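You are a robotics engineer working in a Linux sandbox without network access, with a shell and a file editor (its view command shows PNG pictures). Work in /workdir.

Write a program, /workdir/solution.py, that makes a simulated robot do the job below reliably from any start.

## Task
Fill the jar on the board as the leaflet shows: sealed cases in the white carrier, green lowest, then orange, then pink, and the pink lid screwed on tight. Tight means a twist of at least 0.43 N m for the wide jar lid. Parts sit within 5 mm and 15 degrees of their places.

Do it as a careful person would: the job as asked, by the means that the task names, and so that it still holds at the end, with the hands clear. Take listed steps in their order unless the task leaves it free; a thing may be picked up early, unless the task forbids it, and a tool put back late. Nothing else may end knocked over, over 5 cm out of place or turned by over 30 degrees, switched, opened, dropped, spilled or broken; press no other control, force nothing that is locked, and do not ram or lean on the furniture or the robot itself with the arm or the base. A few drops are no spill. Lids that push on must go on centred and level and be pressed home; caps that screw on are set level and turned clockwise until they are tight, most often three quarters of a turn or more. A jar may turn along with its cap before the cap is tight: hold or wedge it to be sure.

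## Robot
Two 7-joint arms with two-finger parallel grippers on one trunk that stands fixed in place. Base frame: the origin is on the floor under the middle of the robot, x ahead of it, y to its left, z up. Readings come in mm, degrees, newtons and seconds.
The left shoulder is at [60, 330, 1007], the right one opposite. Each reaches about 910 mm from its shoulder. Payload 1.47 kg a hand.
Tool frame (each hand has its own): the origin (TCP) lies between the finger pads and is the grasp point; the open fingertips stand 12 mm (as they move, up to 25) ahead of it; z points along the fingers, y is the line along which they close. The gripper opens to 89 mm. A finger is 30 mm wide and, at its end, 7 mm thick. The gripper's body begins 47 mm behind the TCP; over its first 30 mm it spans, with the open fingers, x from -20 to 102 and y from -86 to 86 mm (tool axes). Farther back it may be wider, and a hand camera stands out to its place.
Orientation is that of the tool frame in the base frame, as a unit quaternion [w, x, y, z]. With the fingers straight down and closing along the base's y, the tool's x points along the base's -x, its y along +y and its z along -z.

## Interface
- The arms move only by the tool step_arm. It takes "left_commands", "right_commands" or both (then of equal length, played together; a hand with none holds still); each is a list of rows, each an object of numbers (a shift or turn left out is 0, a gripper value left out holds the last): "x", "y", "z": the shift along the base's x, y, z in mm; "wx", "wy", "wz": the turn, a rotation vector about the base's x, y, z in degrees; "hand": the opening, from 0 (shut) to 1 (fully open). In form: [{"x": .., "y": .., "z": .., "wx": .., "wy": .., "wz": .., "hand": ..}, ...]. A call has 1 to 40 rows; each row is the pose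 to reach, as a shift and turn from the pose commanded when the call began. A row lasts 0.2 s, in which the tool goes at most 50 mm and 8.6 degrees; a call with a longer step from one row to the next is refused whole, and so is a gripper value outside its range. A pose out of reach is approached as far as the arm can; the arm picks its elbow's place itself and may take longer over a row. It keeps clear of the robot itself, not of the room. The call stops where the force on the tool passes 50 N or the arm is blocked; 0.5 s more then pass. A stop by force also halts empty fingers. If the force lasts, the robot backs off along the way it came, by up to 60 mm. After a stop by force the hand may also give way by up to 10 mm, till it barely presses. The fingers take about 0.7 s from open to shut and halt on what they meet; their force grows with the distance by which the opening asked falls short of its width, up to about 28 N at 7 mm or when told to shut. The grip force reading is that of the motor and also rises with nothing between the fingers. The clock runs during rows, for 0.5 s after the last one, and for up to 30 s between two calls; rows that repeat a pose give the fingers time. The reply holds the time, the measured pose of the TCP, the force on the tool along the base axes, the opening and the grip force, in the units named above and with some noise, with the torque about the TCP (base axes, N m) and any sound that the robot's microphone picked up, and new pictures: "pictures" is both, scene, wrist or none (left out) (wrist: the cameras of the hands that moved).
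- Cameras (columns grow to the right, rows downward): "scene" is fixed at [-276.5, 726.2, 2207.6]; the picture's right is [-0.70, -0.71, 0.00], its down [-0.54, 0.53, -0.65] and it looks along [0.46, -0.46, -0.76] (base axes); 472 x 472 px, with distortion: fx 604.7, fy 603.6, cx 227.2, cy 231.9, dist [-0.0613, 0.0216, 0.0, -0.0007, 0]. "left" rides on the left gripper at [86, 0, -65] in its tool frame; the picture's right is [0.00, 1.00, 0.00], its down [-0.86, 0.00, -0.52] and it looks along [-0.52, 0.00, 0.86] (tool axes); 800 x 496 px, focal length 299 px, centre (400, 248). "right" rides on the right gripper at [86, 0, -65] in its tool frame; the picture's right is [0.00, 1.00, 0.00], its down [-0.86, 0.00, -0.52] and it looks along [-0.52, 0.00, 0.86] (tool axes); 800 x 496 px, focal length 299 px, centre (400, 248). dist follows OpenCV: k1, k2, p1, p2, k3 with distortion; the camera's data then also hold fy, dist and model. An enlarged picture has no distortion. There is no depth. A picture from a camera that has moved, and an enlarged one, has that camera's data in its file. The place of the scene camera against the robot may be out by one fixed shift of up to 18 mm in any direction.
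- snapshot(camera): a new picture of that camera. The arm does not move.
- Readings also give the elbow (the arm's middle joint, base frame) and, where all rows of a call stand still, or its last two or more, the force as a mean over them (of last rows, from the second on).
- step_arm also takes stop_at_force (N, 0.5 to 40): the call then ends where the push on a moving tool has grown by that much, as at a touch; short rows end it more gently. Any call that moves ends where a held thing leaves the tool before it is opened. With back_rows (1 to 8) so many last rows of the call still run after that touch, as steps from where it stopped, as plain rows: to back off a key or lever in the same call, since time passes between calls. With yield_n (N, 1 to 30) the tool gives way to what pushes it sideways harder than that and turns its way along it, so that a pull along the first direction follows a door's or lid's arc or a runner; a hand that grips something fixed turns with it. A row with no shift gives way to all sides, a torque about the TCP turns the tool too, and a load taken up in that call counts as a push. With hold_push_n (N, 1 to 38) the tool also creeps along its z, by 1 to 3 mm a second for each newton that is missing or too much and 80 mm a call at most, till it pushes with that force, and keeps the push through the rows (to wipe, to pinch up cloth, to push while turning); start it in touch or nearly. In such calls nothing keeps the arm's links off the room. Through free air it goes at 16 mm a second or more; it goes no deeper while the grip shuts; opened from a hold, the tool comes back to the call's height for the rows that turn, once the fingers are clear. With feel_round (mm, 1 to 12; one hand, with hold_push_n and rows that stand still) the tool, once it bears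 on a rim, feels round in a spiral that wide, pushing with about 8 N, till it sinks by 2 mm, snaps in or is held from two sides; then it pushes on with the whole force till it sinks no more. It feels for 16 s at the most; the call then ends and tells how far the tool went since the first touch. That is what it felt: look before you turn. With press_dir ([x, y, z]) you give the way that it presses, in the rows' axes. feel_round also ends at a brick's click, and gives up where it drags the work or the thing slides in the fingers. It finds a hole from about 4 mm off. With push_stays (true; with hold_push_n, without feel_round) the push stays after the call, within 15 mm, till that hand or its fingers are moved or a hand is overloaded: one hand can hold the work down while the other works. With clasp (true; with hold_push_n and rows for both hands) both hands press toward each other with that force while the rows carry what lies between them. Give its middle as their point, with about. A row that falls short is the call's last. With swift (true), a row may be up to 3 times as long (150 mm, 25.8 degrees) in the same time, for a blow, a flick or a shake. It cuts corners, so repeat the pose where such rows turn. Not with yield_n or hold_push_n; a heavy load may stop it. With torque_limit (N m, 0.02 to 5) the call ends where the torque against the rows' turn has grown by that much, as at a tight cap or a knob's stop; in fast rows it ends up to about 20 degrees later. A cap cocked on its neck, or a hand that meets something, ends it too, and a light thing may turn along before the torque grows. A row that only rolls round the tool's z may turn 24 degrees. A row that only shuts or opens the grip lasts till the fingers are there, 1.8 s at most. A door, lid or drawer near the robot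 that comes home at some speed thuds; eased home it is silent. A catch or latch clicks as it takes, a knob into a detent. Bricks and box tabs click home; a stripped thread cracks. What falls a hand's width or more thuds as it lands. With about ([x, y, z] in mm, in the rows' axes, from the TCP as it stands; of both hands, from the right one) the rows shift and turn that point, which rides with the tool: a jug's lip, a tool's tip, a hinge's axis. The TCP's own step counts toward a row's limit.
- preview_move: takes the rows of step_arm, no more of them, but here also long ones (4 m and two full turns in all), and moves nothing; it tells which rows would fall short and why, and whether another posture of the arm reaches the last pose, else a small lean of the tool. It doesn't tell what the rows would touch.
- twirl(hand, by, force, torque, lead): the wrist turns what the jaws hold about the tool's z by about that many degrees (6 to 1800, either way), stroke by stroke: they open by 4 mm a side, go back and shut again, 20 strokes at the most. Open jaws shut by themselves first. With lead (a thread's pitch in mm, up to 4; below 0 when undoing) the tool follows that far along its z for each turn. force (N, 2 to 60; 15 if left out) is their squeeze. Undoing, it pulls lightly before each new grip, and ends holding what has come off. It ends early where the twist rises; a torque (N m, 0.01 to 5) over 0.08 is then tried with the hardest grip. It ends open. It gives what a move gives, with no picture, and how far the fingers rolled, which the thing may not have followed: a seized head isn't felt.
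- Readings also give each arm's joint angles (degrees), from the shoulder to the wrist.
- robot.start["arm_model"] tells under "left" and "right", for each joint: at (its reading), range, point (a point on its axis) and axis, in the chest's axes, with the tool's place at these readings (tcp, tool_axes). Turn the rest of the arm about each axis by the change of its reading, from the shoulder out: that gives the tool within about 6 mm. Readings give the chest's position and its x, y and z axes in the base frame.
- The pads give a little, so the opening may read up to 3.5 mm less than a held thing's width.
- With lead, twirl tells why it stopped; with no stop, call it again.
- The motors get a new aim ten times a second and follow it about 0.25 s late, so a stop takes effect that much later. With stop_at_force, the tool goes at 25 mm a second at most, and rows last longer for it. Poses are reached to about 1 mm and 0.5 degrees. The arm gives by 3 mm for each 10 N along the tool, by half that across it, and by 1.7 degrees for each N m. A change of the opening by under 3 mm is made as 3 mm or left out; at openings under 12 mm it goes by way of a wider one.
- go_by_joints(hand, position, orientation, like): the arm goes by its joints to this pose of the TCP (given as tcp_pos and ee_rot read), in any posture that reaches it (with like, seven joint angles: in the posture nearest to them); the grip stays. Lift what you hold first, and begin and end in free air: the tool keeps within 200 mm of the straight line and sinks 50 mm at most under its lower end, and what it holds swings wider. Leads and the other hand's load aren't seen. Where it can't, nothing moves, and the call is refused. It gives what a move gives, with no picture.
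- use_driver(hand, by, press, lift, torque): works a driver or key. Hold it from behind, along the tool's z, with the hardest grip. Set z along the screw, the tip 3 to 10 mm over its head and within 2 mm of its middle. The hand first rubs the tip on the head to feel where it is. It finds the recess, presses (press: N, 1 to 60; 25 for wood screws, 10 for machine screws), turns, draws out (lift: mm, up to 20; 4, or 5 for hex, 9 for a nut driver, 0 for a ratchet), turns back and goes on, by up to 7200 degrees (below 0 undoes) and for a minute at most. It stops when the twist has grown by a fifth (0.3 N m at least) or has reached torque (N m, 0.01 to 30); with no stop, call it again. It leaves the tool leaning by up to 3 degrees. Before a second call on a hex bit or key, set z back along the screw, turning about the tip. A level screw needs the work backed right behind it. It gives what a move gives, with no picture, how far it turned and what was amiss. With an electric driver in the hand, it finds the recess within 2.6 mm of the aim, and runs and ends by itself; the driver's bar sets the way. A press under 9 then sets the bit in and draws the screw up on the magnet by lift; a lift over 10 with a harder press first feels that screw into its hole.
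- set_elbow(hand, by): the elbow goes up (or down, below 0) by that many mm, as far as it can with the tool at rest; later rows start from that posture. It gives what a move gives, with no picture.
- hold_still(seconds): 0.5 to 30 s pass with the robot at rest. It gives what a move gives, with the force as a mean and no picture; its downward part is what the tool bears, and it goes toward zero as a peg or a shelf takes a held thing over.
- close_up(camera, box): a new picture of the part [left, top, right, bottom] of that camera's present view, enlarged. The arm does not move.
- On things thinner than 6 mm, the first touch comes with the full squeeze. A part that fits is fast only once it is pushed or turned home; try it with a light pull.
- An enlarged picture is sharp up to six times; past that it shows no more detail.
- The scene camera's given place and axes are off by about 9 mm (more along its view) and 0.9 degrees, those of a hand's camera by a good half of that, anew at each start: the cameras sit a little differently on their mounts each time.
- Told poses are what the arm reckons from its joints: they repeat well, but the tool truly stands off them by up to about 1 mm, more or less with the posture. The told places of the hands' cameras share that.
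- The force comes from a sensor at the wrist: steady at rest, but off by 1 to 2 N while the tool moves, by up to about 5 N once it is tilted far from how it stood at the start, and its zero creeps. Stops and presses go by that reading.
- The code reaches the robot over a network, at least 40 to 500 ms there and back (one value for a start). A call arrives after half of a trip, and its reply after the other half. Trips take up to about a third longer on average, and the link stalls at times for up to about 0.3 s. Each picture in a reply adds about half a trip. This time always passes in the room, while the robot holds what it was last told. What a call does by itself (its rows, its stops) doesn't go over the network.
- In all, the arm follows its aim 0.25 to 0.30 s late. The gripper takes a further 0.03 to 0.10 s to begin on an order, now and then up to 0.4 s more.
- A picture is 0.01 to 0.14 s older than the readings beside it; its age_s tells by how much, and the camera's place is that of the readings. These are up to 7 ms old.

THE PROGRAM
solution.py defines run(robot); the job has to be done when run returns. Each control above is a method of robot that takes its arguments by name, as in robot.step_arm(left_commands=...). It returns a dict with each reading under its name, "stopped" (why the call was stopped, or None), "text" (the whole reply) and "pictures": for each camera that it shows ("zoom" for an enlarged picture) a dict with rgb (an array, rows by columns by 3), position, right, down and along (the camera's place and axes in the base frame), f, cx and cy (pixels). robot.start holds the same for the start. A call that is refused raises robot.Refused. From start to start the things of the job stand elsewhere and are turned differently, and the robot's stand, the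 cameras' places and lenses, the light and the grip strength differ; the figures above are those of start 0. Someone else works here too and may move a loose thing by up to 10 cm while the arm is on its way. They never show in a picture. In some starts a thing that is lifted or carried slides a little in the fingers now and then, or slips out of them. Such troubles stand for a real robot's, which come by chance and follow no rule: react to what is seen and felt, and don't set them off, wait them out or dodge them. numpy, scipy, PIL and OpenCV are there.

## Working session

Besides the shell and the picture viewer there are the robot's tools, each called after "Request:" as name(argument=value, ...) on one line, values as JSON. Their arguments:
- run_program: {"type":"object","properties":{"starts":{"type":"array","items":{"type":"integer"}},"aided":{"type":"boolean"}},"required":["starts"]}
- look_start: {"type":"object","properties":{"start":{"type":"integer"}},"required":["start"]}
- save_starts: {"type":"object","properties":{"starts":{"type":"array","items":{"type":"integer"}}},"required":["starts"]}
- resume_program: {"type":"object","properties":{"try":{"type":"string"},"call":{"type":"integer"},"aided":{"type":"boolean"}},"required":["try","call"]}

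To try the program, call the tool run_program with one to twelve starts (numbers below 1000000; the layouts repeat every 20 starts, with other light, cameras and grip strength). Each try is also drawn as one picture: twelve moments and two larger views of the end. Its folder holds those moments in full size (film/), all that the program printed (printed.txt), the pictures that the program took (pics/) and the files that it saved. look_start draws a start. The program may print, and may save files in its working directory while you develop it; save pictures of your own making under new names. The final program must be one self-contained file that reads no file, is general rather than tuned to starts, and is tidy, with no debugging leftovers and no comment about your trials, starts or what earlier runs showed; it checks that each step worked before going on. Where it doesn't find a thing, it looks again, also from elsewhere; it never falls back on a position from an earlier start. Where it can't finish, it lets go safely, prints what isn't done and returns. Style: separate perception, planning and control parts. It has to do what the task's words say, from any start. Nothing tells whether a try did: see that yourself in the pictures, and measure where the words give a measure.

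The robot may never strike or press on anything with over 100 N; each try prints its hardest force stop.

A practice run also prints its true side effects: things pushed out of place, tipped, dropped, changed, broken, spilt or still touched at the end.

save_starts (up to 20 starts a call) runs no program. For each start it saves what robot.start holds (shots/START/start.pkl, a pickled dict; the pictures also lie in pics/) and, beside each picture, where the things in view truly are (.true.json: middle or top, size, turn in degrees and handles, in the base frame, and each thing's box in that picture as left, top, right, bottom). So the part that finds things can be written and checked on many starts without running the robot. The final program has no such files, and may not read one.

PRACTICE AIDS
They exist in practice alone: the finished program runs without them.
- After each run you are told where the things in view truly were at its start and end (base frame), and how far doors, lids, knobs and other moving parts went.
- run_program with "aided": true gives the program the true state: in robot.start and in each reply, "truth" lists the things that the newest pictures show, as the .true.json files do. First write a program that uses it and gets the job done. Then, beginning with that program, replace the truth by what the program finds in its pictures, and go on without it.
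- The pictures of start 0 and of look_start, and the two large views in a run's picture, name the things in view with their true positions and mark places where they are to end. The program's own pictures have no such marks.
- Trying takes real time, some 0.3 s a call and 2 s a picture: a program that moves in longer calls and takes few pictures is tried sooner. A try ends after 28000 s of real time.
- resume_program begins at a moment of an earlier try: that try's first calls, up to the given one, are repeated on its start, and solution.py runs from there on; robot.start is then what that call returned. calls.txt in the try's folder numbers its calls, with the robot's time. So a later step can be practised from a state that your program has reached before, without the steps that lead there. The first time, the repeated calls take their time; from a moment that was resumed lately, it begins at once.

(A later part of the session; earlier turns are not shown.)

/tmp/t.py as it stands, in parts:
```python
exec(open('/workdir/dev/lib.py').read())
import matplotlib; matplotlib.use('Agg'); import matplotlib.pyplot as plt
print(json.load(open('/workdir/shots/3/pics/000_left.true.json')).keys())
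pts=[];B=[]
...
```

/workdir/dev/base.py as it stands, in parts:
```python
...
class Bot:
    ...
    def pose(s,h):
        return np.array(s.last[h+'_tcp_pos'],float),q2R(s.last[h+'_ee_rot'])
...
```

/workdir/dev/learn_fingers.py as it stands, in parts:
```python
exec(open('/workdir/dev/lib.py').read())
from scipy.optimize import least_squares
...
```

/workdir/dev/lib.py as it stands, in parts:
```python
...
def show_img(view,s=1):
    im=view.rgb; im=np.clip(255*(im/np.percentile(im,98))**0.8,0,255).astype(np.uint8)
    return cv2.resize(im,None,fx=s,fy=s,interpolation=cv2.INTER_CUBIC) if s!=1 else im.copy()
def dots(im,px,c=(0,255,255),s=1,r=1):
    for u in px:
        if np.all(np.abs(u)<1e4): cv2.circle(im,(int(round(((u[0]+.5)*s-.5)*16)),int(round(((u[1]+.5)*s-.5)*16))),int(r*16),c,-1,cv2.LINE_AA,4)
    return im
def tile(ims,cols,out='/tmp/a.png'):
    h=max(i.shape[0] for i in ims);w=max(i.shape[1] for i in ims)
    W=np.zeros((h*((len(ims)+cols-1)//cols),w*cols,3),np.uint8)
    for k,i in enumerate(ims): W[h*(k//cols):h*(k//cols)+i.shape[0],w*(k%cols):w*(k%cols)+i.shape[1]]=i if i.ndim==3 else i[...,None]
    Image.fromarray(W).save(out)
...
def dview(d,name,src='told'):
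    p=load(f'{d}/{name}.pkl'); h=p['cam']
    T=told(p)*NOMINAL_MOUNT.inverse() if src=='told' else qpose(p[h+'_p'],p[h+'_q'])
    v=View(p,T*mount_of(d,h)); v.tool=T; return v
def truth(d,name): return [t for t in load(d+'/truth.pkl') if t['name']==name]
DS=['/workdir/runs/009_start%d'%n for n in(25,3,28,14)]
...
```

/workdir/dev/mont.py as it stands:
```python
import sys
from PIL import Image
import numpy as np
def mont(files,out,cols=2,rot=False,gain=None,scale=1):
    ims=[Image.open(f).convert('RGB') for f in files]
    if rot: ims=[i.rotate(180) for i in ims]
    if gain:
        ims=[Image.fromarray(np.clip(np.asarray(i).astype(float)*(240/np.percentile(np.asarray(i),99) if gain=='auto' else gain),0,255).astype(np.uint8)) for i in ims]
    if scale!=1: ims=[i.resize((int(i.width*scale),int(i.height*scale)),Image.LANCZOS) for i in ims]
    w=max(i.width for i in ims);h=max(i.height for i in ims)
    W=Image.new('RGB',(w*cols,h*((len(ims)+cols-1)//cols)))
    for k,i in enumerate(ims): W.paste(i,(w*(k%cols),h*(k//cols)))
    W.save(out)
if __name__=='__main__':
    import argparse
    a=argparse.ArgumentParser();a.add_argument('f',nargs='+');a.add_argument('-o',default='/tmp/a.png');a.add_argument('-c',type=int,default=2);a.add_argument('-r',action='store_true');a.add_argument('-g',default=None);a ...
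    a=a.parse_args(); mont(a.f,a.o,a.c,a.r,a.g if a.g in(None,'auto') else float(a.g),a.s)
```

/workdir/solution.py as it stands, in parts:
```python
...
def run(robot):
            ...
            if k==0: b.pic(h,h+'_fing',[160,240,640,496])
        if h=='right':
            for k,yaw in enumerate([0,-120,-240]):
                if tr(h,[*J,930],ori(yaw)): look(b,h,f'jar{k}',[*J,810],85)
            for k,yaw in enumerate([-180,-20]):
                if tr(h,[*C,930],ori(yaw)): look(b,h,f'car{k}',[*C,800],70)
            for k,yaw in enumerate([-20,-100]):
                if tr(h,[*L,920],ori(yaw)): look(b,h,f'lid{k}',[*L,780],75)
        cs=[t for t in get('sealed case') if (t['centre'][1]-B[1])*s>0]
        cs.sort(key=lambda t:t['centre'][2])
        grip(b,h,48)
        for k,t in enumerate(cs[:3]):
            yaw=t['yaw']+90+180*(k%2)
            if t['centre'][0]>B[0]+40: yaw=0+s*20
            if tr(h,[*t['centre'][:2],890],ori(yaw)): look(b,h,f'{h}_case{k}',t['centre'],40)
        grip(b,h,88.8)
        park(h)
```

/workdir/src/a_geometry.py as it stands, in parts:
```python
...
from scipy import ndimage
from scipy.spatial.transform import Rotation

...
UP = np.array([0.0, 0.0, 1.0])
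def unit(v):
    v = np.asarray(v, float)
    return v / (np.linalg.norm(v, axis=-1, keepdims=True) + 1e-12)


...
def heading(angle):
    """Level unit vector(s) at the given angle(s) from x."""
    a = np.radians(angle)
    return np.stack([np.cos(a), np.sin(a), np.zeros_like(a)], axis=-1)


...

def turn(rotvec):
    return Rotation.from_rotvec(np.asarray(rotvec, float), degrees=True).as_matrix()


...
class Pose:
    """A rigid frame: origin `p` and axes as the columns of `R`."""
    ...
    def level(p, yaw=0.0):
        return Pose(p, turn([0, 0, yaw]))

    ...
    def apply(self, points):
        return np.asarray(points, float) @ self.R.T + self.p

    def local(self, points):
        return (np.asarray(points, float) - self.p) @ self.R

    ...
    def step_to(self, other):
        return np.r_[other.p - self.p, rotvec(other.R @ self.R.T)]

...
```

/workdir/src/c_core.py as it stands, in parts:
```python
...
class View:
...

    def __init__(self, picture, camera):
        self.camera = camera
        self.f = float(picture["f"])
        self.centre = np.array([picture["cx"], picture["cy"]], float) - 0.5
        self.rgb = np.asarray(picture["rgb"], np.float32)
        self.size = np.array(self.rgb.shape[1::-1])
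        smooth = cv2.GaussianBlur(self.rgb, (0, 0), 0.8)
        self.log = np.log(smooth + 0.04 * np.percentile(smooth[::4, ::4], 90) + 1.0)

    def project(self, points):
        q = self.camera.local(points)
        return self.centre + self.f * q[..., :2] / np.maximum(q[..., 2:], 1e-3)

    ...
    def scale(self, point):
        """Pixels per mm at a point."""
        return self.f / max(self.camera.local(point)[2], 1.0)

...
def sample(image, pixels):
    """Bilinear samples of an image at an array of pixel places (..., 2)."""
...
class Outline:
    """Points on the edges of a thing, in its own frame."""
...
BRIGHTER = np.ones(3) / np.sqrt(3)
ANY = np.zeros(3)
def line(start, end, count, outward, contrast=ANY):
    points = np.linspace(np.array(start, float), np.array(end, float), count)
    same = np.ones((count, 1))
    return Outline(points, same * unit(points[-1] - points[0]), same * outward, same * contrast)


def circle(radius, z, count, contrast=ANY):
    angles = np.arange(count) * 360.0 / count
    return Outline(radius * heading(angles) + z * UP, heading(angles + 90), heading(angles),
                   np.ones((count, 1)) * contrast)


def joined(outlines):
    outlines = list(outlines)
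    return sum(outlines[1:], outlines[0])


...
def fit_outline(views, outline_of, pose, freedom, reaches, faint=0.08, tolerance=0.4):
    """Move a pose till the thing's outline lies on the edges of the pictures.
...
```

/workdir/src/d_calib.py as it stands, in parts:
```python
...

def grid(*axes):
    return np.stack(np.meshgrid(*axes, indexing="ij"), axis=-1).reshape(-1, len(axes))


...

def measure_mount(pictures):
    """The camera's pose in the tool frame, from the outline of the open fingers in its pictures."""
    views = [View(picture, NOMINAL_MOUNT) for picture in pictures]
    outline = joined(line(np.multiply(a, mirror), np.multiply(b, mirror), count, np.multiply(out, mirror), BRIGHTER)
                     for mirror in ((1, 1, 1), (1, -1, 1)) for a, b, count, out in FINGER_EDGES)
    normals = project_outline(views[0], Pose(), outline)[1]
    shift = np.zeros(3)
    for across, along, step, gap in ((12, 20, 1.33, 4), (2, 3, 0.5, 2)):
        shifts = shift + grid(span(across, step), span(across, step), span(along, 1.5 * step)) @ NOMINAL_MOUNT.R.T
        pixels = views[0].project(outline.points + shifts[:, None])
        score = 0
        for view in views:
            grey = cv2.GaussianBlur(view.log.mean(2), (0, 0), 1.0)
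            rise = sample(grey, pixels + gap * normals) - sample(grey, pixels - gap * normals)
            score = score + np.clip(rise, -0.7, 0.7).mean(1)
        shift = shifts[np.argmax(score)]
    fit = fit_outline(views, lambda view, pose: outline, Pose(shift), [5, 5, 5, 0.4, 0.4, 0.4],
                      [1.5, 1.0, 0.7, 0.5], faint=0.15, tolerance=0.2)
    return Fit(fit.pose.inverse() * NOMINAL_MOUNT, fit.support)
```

View /tmp/a.png

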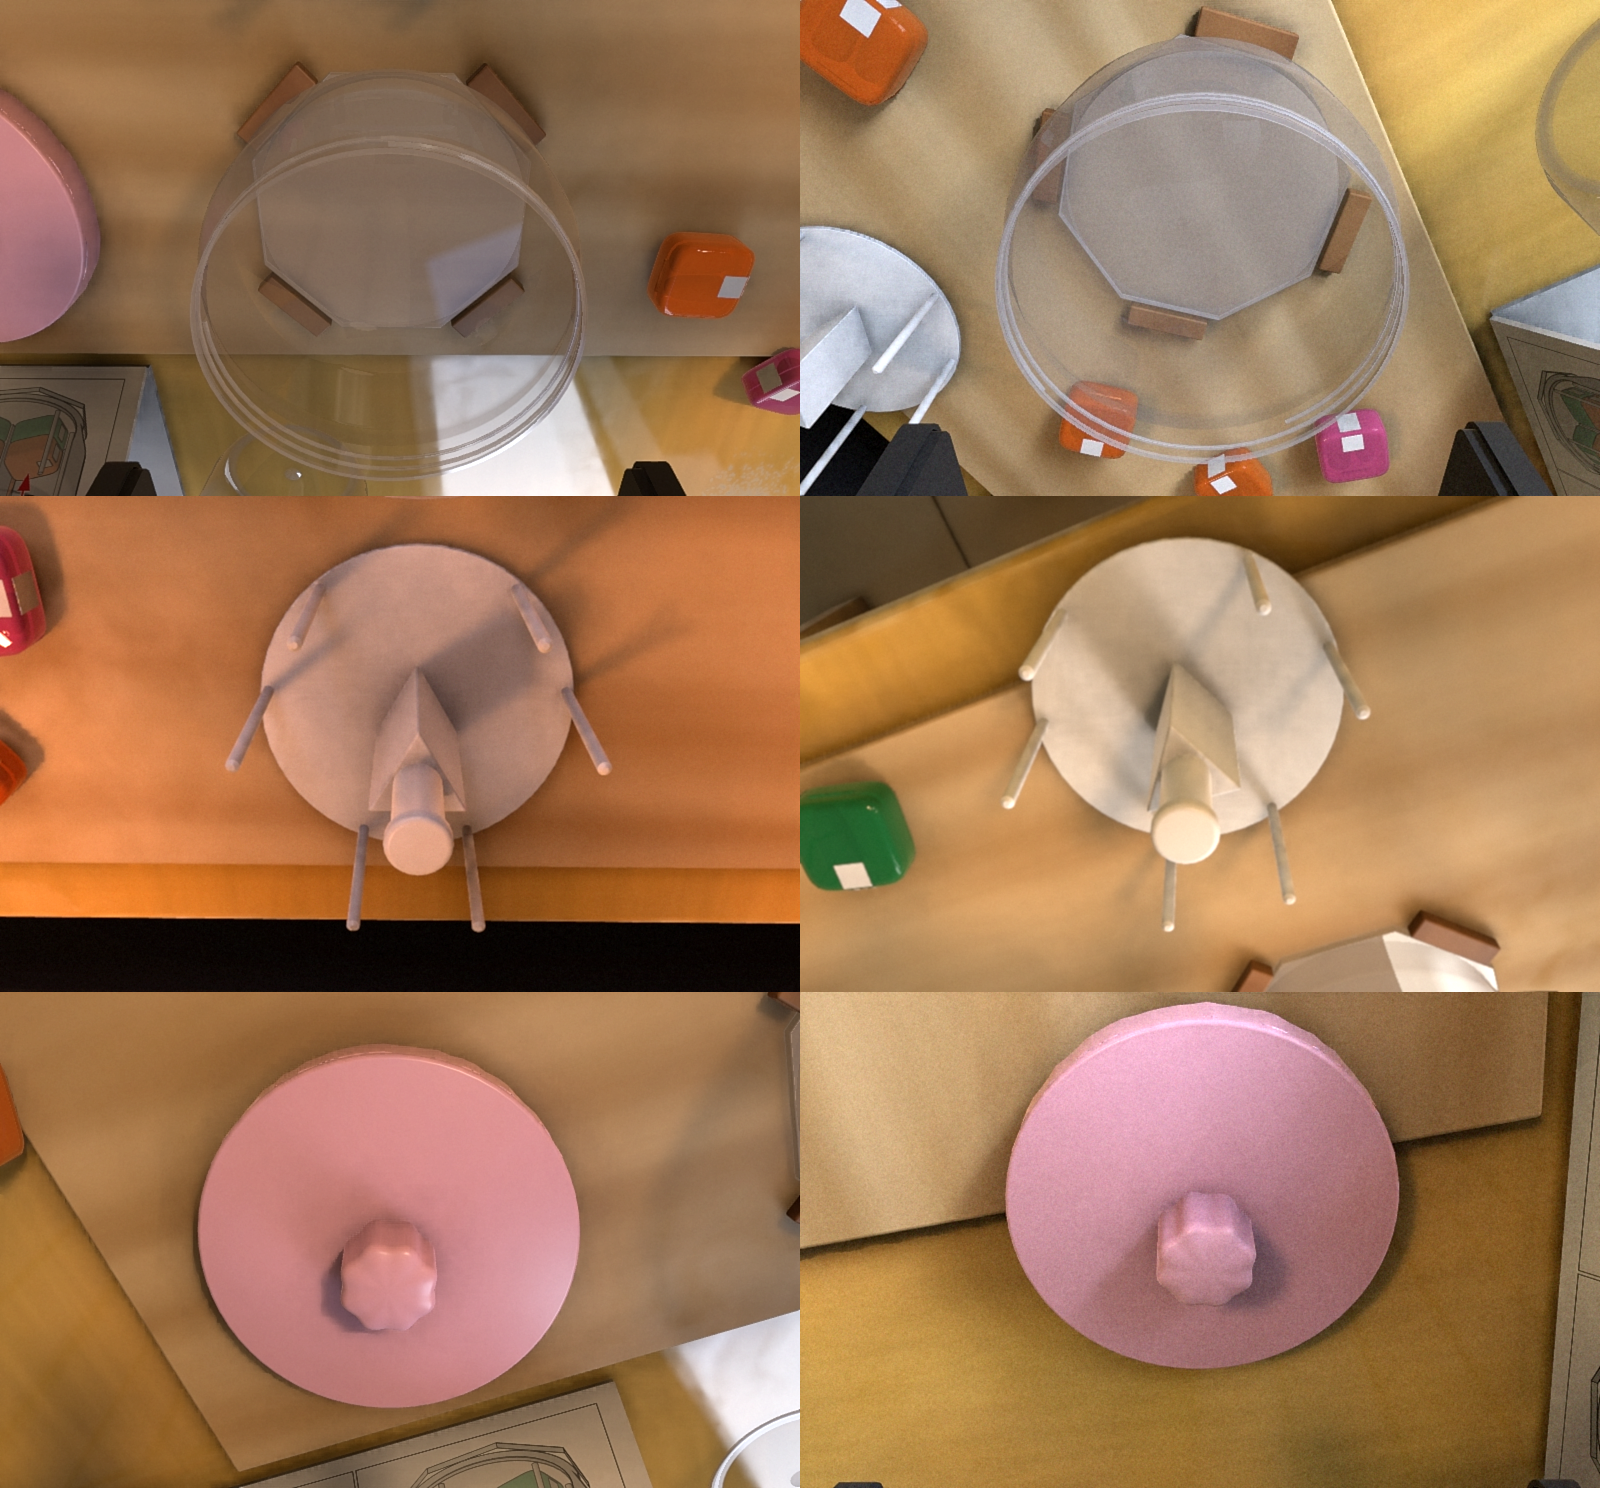

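```bash
cd /workdir; cat >> dev/lib.py <<'E'
def scatter(sets,xr,yr,size=700,step=0.25):
    im=np.full((size,size,3),255,np.uint8)
    f=lambda x,y:(int((x-xr[0])/(xr[1]-xr[0])*size),int(size-(y-yr[0])/(yr[1]-yr[0])*size))
    for x in np.arange(xr[0],xr[1],step): cv2.line(im,f(x,yr[0]),f(x,yr[1]),(220,220,220)); cv2.putText(im,'%.2f'%x,(f(x,0)[0],size-4),0,.35,(0,0,0))
    for y in np.arange(yr[0],yr[1],step): cv2.line(im,f(xr[0],y),f(xr[1],y),(220,220,220)); cv2.putText(im,'%.2f'%y,(0,f(0,y)[1]),0,.35,(0,0,0))
    for c,X in sets:
        for x,y in X: cv2.circle(im,f(x,y),2,c,-1)
    return im
E
python - <<'E'
s=open('/tmp/t.py').read()
s=s.replace("import matplotlib; matplotlib.use('Agg'); import matplotlib.pyplot as plt\n","")
s=s[:s.index('fig,ax')]+'''
A=[];C=[]
for k,cl in dict(board=(200,170,120),table=(220,220,0),foot=(0,200,200),car=(0,0,255),chock=(0,0,0),lid=(255,0,255),case=(255,0,0)).items():
    X=np.array([p[1:] for p in pts if p[0]==k]); A.append((cl,np.c_[X[:,0]-X[:,1],X[:,2]-X[:,1]])); C.append((cl,np.c_[X[:,0]-X[:,1],X.mean(1)]))
B=np.array(B); print('ref',np.percentile(np.c_[B[:,0]-B[:,1],B[:,2]-B[:,1],np.exp(B[:,1])],[0,10,50,90,100],axis=0))
tile([scatter(A,(-2,1.5),(-1.75,1.25),750),scatter(C,(-2,1.5),(-1.5,1.5),750)],2)
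'''
open('/tmp/t.py','w').write(s)
E
python /tmp/t.py
```

```text
dict_keys(['time_s', 'things'])
ref [[  0.17  -0.45  49.36]
 [  0.21  -0.37  66.2 ]
 [  0.25  -0.32  82.01]
 [  0.3   -0.25  95.35]
 [  0.48  -0.21 108.  ]]
```

View /tmp/a.png

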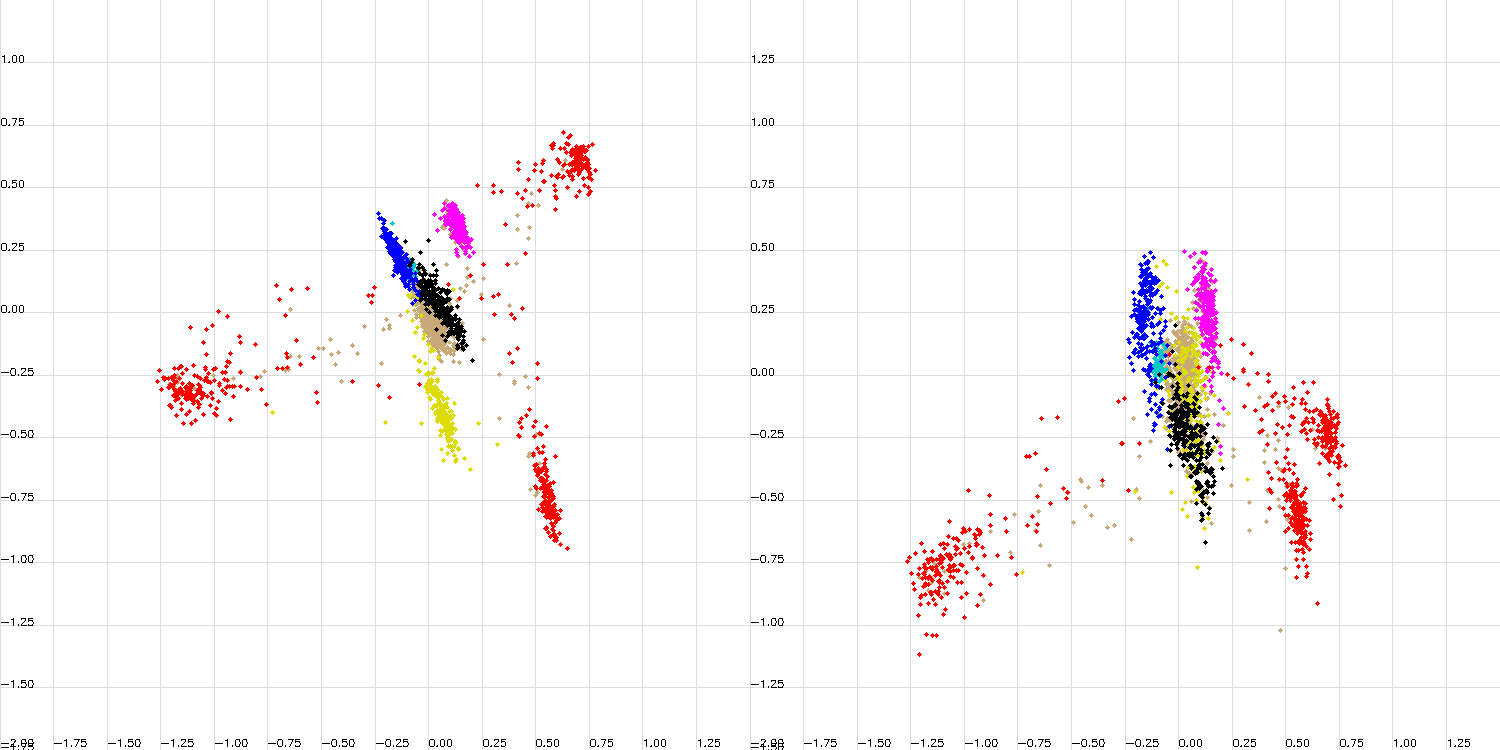

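```bash
cd /workdir; python dev/mont.py runs/009_start14/left_case0.png runs/009_start14/right_case1.png runs/009_start3/left_case0.png runs/009_start25/right_case2.png runs/009_start28/left_case0.png runs/009_start25/left_case0.png -c 2 -g auto -o /tmp/a.png
```

```text
(no output)
```

View /tmp/a.png

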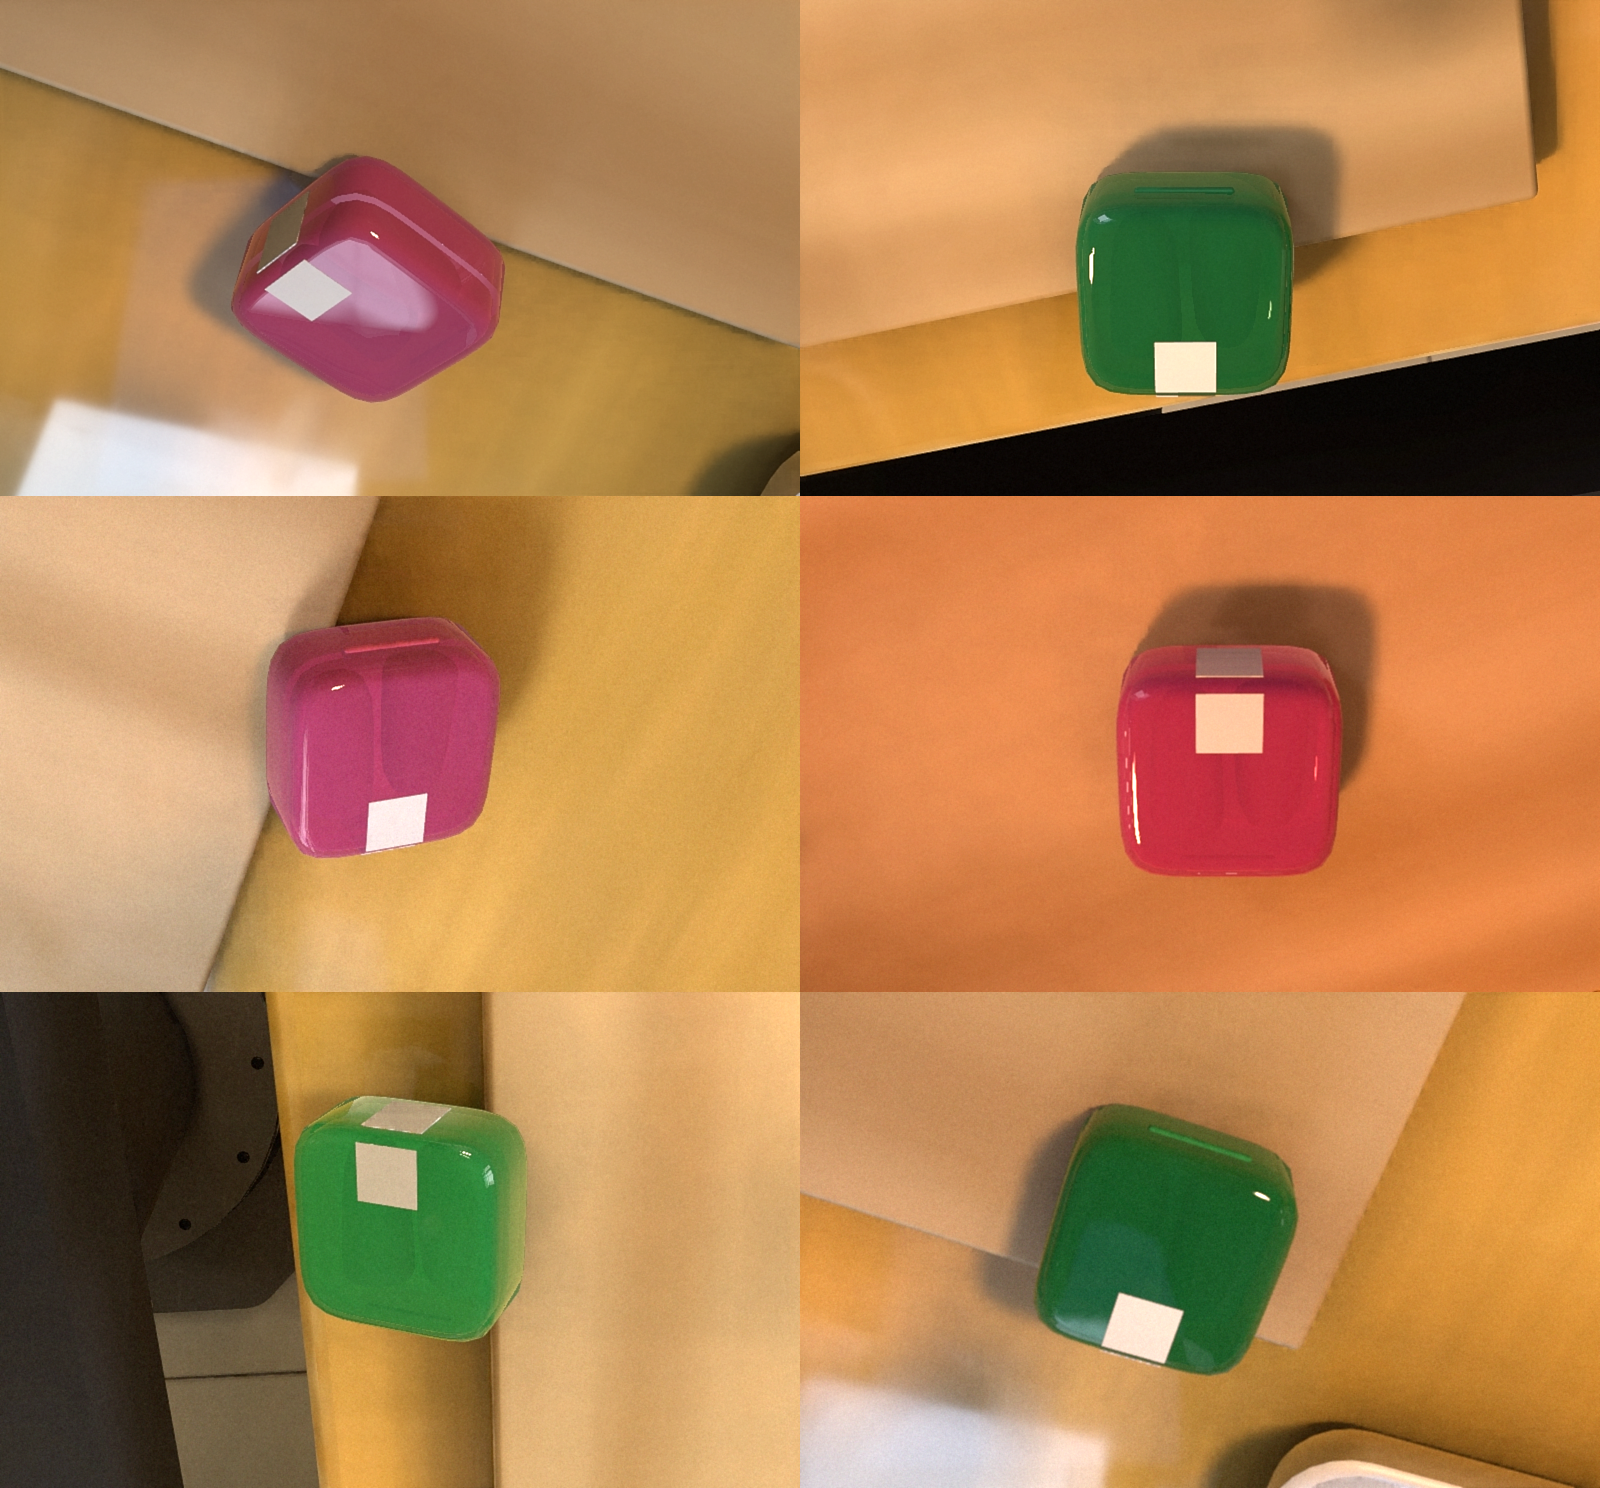

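```bash
cd /workdir; sed -i 's/^from scipy.spatial.transform import Rotation/from scipy.spatial import ConvexHull\nfrom scipy.spatial.transform import Rotation/' src/a_geometry.py
python - <<'E'
s=open('/workdir/src/d_calib.py').read()
a=s.index('def grid'); b=s.index('def measure_mount')
open('/workdir/src/d_calib.py','w').write(s[:a]+s[b:])
g=open('/workdir/src/a_geometry.py').read()
g=g.replace('def turn(rotvec):',s[a:b]+'def turn(rotvec):')
g+='''

class Solid:
    """A convex body, given by its corners."""

    def __init__(self, corners):
        self.corners = np.asarray(corners, float)
        self.planes = np.unique(ConvexHull(self.corners).equations.round(4), axis=0)

    def gap(self, points):
        """How far points lie outside the body at least; below zero inside it."""
        return (points @ self.planes[:, :3].T + self.planes[:, 3]).max(-1)

    def hides(self, points, eye, margin):
        """Whether the body, grown by the margin, lies between each point and the eye."""
        here = points @ self.planes[:, :3].T + self.planes[:, 3] - margin
        there = self.planes[:, :3] @ eye + self.planes[:, 3] - margin
        crossing = here / np.where(here == there, 1e-9, here - there)
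        enter = np.where(here > 0, np.where(there < 0, crossing, 2), 0).max(1)
        leave = np.where((here <= 0) & (there > 0), crossing, 1).min(1)
        return enter < leave


def box(x, y, z):
    return Solid(grid(x, y, z))


def spindle(profile, sides, centre=(0, 0, 0), phase=0.0):
    """A body of rotation about z with the given (radius, height) pairs."""
    ring = heading(phase + np.arange(sides) * 360.0 / sides)
    return Solid(np.concatenate([radius * ring + z * UP + centre for radius, z in profile]))
'''
open('/workdir/src/a_geometry.py','w').write(g)
E
cat > src/b_parts.py <<'E'
# ---- The parts and the gripper -------------------------------------------------------

# Board frame: origin on its top under the jar's axis, x across the board away from the robot.
BOARD_X, BOARD_Y, BOARD_THICKNESS = (-195.0, 75.0), (-280.0, 280.0), 11.0
JAR_HEIGHT, JAR_FLOOR, JAR_MOUTH, JAR_RADIUS = 98.0, 4.0, 54.0, 63.0
JAR_BODY = spindle([(JAR_RADIUS, 0), (JAR_RADIUS, 80), (58, JAR_HEIGHT)], 24)
JAR_FOOT = spindle([(60.6, 0), (60.6, JAR_FLOOR)], 8, phase=22.5)
CHOCKS = [Solid(Pose.level([0, 0, 0], angle).apply(grid((57, 67), (-17.5, 17.5), (0, 7))))
          for angle in (45, 135, 225, 315)]

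# Carrier frame: origin under the middle of its disc, x through the middle of a bay.
CARRIER_HEIGHT, CARRIER_FLOOR = 89.0, 4.0
BAY_ANGLES, BAY_RADIUS = (0.0, 120.0, 240.0), 26.8
CARRIER_DISC = spindle([(50.5, 0), (50.5, CARRIER_FLOOR)], 60)
CARRIER_POST = spindle([(16, CARRIER_FLOOR), (16, 60)], 3, phase=60)
CARRIER_KNOB = spindle([(7, 60), (8, 87), (7, CARRIER_HEIGHT)], 24)
CARRIER_PINS = [spindle([(1.5, CARRIER_FLOOR), (1.5, 57), (0.7, 58)], 8,
                        turn([0, 0, angle]) @ [44, side * 19, 0])
                for angle in BAY_ANGLES for side in (1, -1)]

# Lid frame: origin in the middle of its lower rim.
LID_SKIRT, LID_HEIGHT = 18.0, 42.0
LID_CAP = spindle([(59.8, 0), (59.8, LID_SKIRT - 1), (58.8, LID_SKIRT)], 60)
LID_KNOB = spindle([(13.5, LID_SKIRT), (14, LID_HEIGHT - 3), (11.5, LID_HEIGHT)], 24)

# Case frame: origin in its middle, x toward the sealed side, z through the sealed top.
CASE_WIDTH, CASE_HEIGHT = 35.0, 18.0
LAYERS = ("green", "orange", "pink")


def rounded_box(half_width, half_height, corner, edge):
    corners = []
    for quarter, swing, rise, side in itertools.product(range(4), range(0, 91, 18), range(0, 91, 30), (1, -1)):
        middle = (half_width - corner) * np.sqrt(2) * heading(45 + 90 * quarter)
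        radius = corner - edge + edge * np.cos(np.radians(rise))
        height = half_height - edge + edge * np.sin(np.radians(rise))
        corners.append(middle + radius * heading(90 * quarter + swing) + side * height * UP)
    return Solid(corners)


CASE_BODY = rounded_box(CASE_WIDTH / 2, CASE_HEIGHT / 2, 8.0, 3.0)

FULL_OPENING = 88.8


def fingertip(opening):
    """How far the fingertips stand ahead of the TCP."""
    return 25.0 - (opening / 2 - 10.0) ** 2 / 89.0


def finger_solids(opening):
    """Pads and links of both fingers, in the tool frame."""
    inner, tip = opening / 2, fingertip(opening)
    solids = []
    for side in (1, -1):
        solids.append(box((-15.2, 15.2), (side * inner, side * (inner + 7)), (tip - 40, tip)))
        solids.append(Solid(np.r_[grid((-8, 8), (side * inner, side * (inner + 14)), (tip - 11, tip - 36)),
                                  grid((-8, 8), (side * 20, side * (57 + opening / 3)), [-47])]))
    return solids
E
cat > src/e_models.py <<'E'
# =====================================================================================
# Perception: how the parts look
# =====================================================================================

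# Colour as (log red/green, log blue/green), less that of the board in the same light.
CHROMA = {"green": (-1.1, -0.3), "orange": (0.52, -0.72), "pink": (0.68, 0.6),
          "lid": (0.12, 0.35), "white": (-0.17, 0.27)}
TO_CHROMA = np.array([[1.0, -1.0, 0.0], [0.0, -1.0, 1.0]])


def away_from(colour):
    """The change of log colour at the edge of a thing of this colour, whatever the shade."""
    return -unit(np.array(CHROMA[colour]) @ TO_CHROMA)


def silhouette(solid, view, pose, spacing, contrast):
    pixels = view.project(pose.apply(solid.corners))
    ring = cv2.convexHull(pixels.astype(np.float32), returnPoints=False)[:, 0]
    ring = np.r_[ring, ring[:1]]
    run = np.r_[0, np.cumsum(np.linalg.norm(np.diff(pixels[ring], axis=0), axis=1))]
    middle = solid.corners.mean(0)
    count = int(np.clip(run[-1] / (spacing * view.scale(pose.apply(middle))), 4, 200))
    at = (np.arange(count) + 0.5) * run[-1] / count
    k = np.clip(np.searchsorted(run, at) - 1, 0, len(ring) - 2)
    a, b = solid.corners[ring[k]], solid.corners[ring[k + 1]]
    points = a + (b - a) * ((at - run[k]) / (run[k + 1] - run[k] + 1e-9))[:, None]
    return Outline(points, unit(b - a), unit(points - middle), np.ones((count, 1)) * contrast)


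def polygon(corners, count, contrast=ANY):
    """The sides of a flat polygon, short of its corners."""
    corners = np.asarray(corners, float)
    return joined(line(a + 0.15 * (b - a), b - 0.15 * (b - a), count, unit((a + b) / 2 - corners.mean(0)), contrast)
                  for a, b in zip(corners, np.roll(corners, 1, axis=0)))


@dataclass
class Model:
    """The look of a part: (solid, spacing, contrast) bodies and (outline, facing) marks on them."""
    bodies: list
    marks: list = field(default_factory=list)

    def outline(self, view, pose, screens=()):
        """The edges that the view should show; screens are (solid, pose) pairs that may hide some."""
        eye = pose.local(view.camera.p)
        pieces = [silhouette(solid, view, pose, spacing, contrast) for solid, spacing, contrast in self.bodies]
        pieces += [mark[(unit(eye - mark.points) * facing).sum(1) > 0.25] for mark, facing in self.marks]
        outline = joined(pieces)
        if len(self.bodies) > 1:
            for solid, _, _ in self.bodies:
                outline = outline[~solid.hides(outline.points, eye, -0.3)]
        for solid, where in list(screens) + view.screens:
            points = where.local(pose.apply(outline.points))
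            outline = outline[~solid.hides(points, where.local(view.camera.p), 1.0)]
        return outline


SEAL_TOP = np.array([[5, -5, 9.1], [15, -5, 9.1], [15, 5, 9.1], [5, 5, 9.1]])
SEAL_SIDE = np.array([[17.6, -5, -5], [17.6, -5, 7], [17.6, 5, 7], [17.6, 5, -5]])


def case_model(colour):
    off_seal = unit(-away_from(colour) - 0.6 * BRIGHTER)
    return Model([(CASE_BODY, 2.0, away_from(colour))],
                 [(polygon(SEAL_TOP, 5, off_seal), UP), (polygon(SEAL_SIDE, 3, off_seal), heading(0))])


CASE_MODELS = {colour: case_model(colour) for colour in LAYERS}
E
python - <<'E'
s=open('/workdir/src/c_core.py').read()
s=s.replace("def __init__(self, picture, camera):\n        self.camera = camera\n","def __init__(self, picture, camera, screens=(), board_chroma=(0.25, -0.32)):\n        self.camera = camera\n        self.screens = list(screens)  # (solid, pose) of what the hand puts in the way\n        self.board_chroma = np.array(board_chroma)\n")
open('/workdir/src/c_core.py','w').write(s)
E
cat > /tmp/t.py <<'E'
exec(open('/workdir/dev/lib.py').read())
ims=[]
for d in DS:
  for h in('left','right'):
    for k in range(3):
        if not os.path.exists(f'{d}/{h}_case{k}.pkl'): continue
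        v=dview(d,f'{h}_case{k}'); t=min(truth(d,'sealed case'),key=lambda t:np.linalg.norm(np.subtract(t['centre'],v.tool.p)[:2]))
        if t['tilt']>0: continue
        P=Pose.level(t['centre'],t['yaw']-90); ch=np.median(sample(v.log,v.project(P.apply(grid([-8,-4,0],[-8,0,8],[9])))),0)@TO_CHROMA.T-v.board_chroma
        c=min(LAYERS,key=lambda c:np.linalg.norm(ch-CHROMA[c])); M=CASE_MODELS[c]
        f=fit_outline([v],M.outline,P,[3,3,3,.01,.01,3],[2,1.5,1,.7])
        print(d[-2:],h,k,c,P.step_to(f.pose),'%.2f'%f.support)
        im=show_img(v,1.5); dots(im,v.project(f.pose.apply(M.outline(v,f.pose).points)),s=1.5,r=1.3); u=(v.project(P.p)*1.5).astype(int)
        ims.append(im[max(0,u[1]-200):u[1]+200,u[0]-200:u[0]+200])
tile(ims[:12],4)
E
python /tmp/t.py
```

```text
25 left 0 green [ 0.97  0.47 -1.28  0.    0.    0.41] 0.58
25 left 1 green [ 0.79 -0.02 -1.32  0.    0.    0.34] 0.64
25 left 2 orange [ 0.66 -0.24 -1.47 -0.    0.   -0.91] 0.68
25 right 0 green [ 0.46 -0.61 -1.63 -0.    0.    0.1 ] 0.67
25 right 1 orange [ 0.73 -0.63 -1.6  -0.    0.   -0.29] 0.73
25 right 2 pink [-0.43  0.03 -1.75  0.   -0.    0.4 ] 0.71
t3 left 2 green [ 0.09 -0.21 -0.81 -0.   -0.   -0.09] 0.60
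t3 right 1 orange [-0.55 -0.5  -1.27 -0.   -0.   -0.1 ] 0.75
t3 right 2 orange [ 0.25 -0.71 -1.48  0.    0.    0.39] 0.74
28 left 2 green [-0.78  0.2  -1.14  0.   -0.   -0.16] 0.69
28 right 0 green [ 0.05 -0.06 -1.97  0.   -0.   -0.34] 0.63
28 right 1 orange [-0.53  0.29 -1.61 -0.   -0.   -0.09] 0.71
28 right 2 pink [-0.74 -0.3  -1.48  0.   -0.    0.63] 0.73
14 left 2 green [ 1.   -0.51 -1.27  0.    0.   -0.62] 0.63
14 right 1 green [-0.1  -0.02 -1.29 -0.   -0.   -0.13] 0.64
14 right 2 pink [-0.49 -1.37 -1.98  0.    0.   -0.04] 0.71
```

View /tmp/a.png

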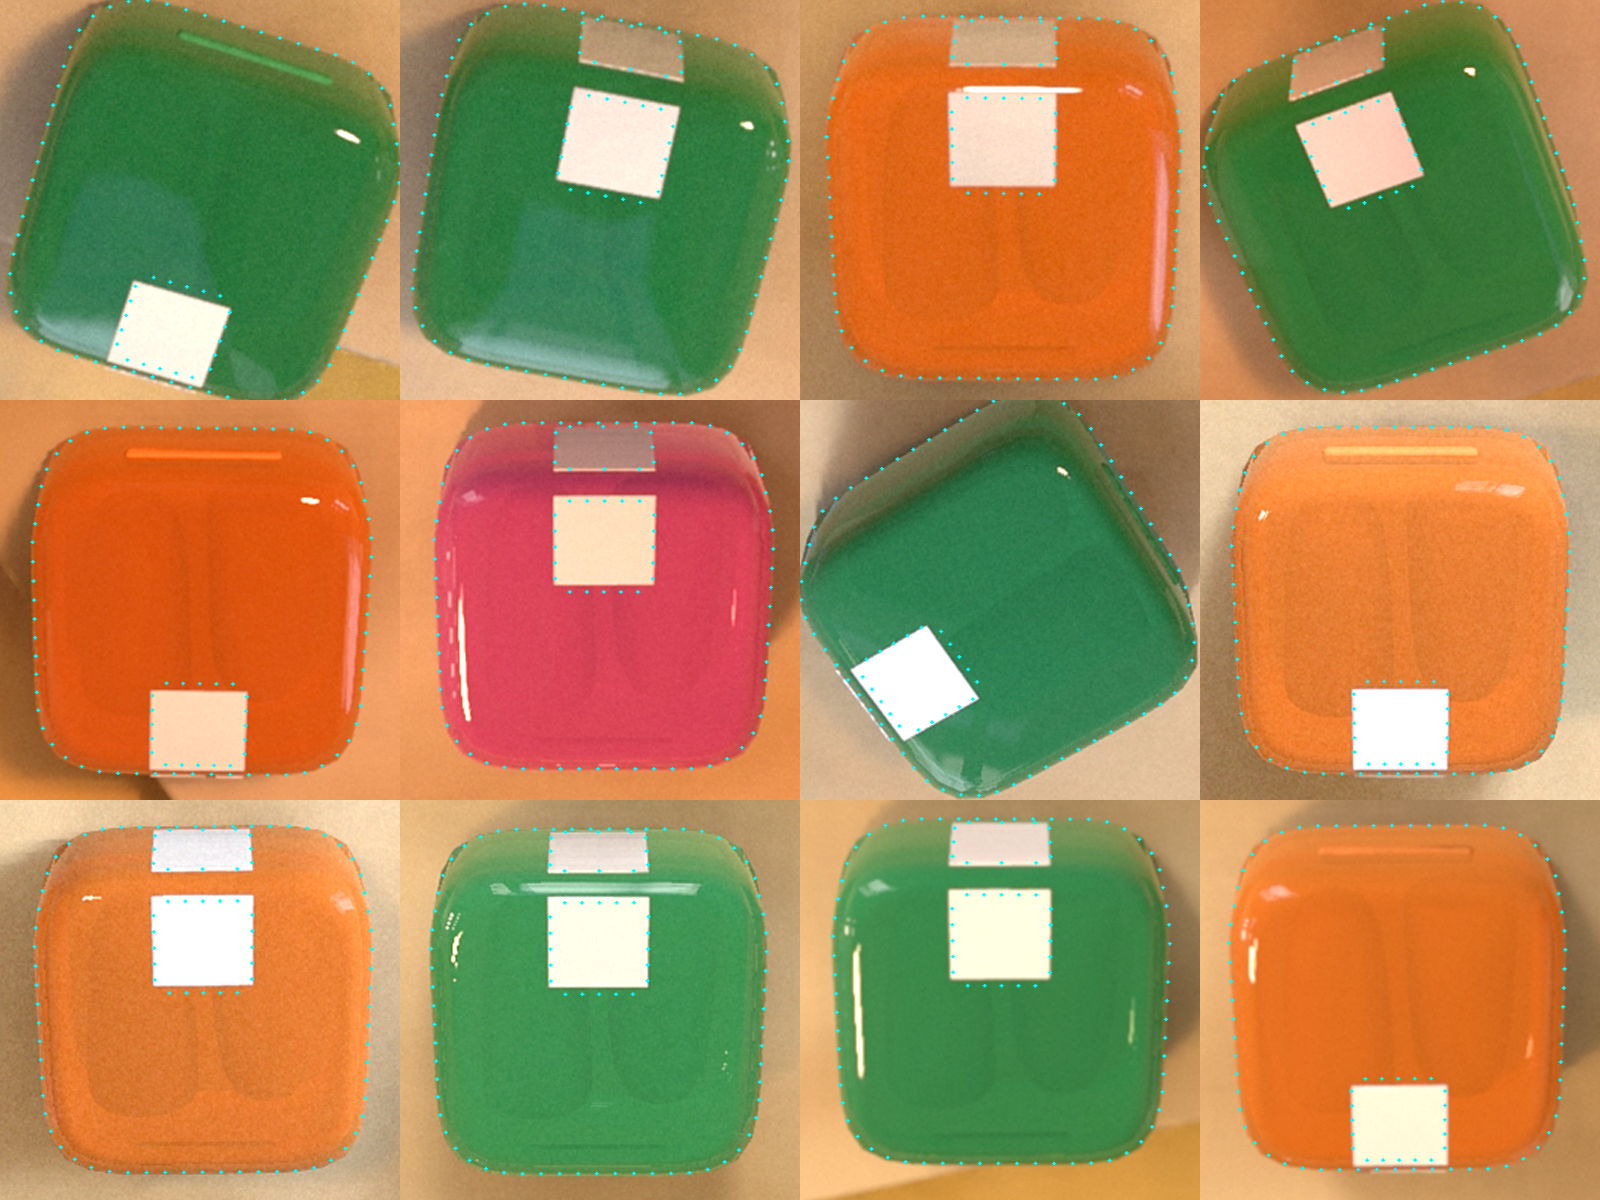

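```bash
cd /workdir; cat > /tmp/t.py <<'E'
exec(open('/workdir/dev/lib.py').read())
D=[]
for d in DS:
  for h in('left','right'):
    for k in range(3):
        if not os.path.exists(f'{d}/{h}_case{k}.pkl'): continue
        v=dview(d,f'{h}_case{k}'); t=min(truth(d,'sealed case'),key=lambda t:np.linalg.norm(np.subtract(t['centre'],v.tool.p)[:2]))
        if t['tilt']>0: continue
        P=Pose.level(t['centre'],t['yaw']-90); ch=np.median(sample(v.log,v.project(P.apply(grid([-8,-4,0],[-8,0,8],[9])))),0)@TO_CHROMA.T-v.board_chroma
        c=min(LAYERS,key=lambda c:np.linalg.norm(ch-CHROMA[c])); D.append([v,P,c,P])
x=dict(w=17.25,h=9,c=7.5,e=3,s0=5.7,s1=15.5,sw=5.1,sz=9.2,qx=17.6,q0=-5,q1=7)
def score(x,pr=False):
    global CASE_BODY,SEAL_TOP,SEAL_SIDE
    CASE_BODY=rounded_box(x['w'],x['h'],x['c'],x['e']); s0,s1,sw,sz,qx,q0,q1=[x[k] for k in 's0 s1 sw sz qx q0 q1'.split()]
    SEAL_TOP=np.array([[s0,-sw,sz],[s1,-sw,sz],[s1,sw,sz],[s0,sw,sz]]); SEAL_SIDE=np.array([[qx,-sw,q0],[qx,-sw,q1],[qx,sw,q1],[qx,sw,q0]])
    Ms={c:case_model(c) for c in LAYERS}; S=[];Z=[]
    for e in D:
        v,P,c,P0=e; f=fit_outline([v],Ms[c].outline,P,[3,3,3,.01,.01,3],[1,.6],tolerance=0.25); S.append(f.support); Z.append(P0.step_to(f.pose))
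        if pr: e[1]=f.pose
    Z=np.array(Z)
    if pr: print({k:round(v,2) for k,v in x.items()},np.mean(S),Z.mean(0),Z.std(0))
    return np.mean(S)-0.05*Z[:,2].mean()**2
score(x,True); best=score(x,True)
for st in(0.6,0.3,0.3,0.15,0.15):
    for k in x:
        for sg in(1,-1):
            y=dict(x); y[k]+=sg*st*dict(w=.3,sw=.3,q0=2,c=1.5).get(k,1); s=score(y)
            if s>best: best,x=s,y; break
    best=score(x,True); best=score(x)
E
time python /tmp/t.py
```

```text
{'w': 17.25, 'h': 9, 'c': 7.5, 'e': 3, 's0': 5.7, 's1': 15.5, 'sw': 5.1, 'sz': 9.2, 'qx': 17.6, 'q0': -5, 'q1': 7} 0.735301156760009 [ 0.07 -0.13 -0.06 -0.    0.    0.05] [0.47 0.39 0.49 0.   0.   0.37]
{'w': 17.25, 'h': 9, 'c': 7.5, 'e': 3, 's0': 5.7, 's1': 15.5, 'sw': 5.1, 'sz': 9.2, 'qx': 17.6, 'q0': -5, 'q1': 7} 0.7365654665728311 [ 0.04 -0.13 -0.01 -0.    0.    0.05] [0.53 0.4  0.62 0.   0.   0.39]
{'w': 17.25, 'h': 9, 'c': 7.5, 'e': 3, 's0': 5.7, 's1': 15.5, 'sw': 5.1, 'sz': 9.2, 'qx': 17.0, 'q0': -6.2, 'q1': 6.4} 0.7535530225646673 [ 0.04 -0.13 -0.09 -0.    0.    0.07] [0.52 0.39 0.64 0.   0.   0.39]
{'w': 17.25, 'h': 9, 'c': 7.5, 'e': 3, 's0': 5.7, 's1': 15.5, 'sw': 5.19, 'sz': 9.2, 'qx': 17.0, 'q0': -6.2, 'q1': 6.7} 0.7568255733438725 [ 0.04 -0.11  0.19 -0.    0.    0.06] [0.56 0.41 0.64 0.   0.   0.4 ]
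{'w': 17.25, 'h': 9, 'c': 7.05, 'e': 3, 's0': 5.7, 's1': 15.5, 'sw': 5.19, 'sz': 9.2, 'qx': 17.0, 'q0': -6.2, 'q1': 6.7} 0.7554775022736581 [ 0.03 -0.12 -0.15 -0.    0.    0.05] [0.52 0.39 0.65 0.   0.   0.39]
{'w': 17.2, 'h': 9.15, 'c': 7.27, 'e': 3, 's0': 5.7, 's1': 15.65, 'sw': 5.19, 'sz': 9.35, 'qx': 17.0, 'q0': -6.2, 'q1': 6.85} 0.7684680669324928 [ 0.04 -0.09  0.09 -0.    0.    0.05] [0.57 0.42 0.7  0.   0.   0.42]
{'w': 17.2, 'h': 9.3, 'c': 7.27, 'e': 3.15, 's0': 5.7, 's1': 15.65, 'sw': 5.19, 'sz': 9.35, 'qx': 17.0, 'q0': -6.2, 'q1': 6.85} 0.7696973920607849 [ 0.04 -0.09  0.07 -0.    0.    0.05] [0.57 0.42 0.7  0.   0.   0.43]
real	0m23.996s
user	0m21.961s
sys	0m0.326s
```

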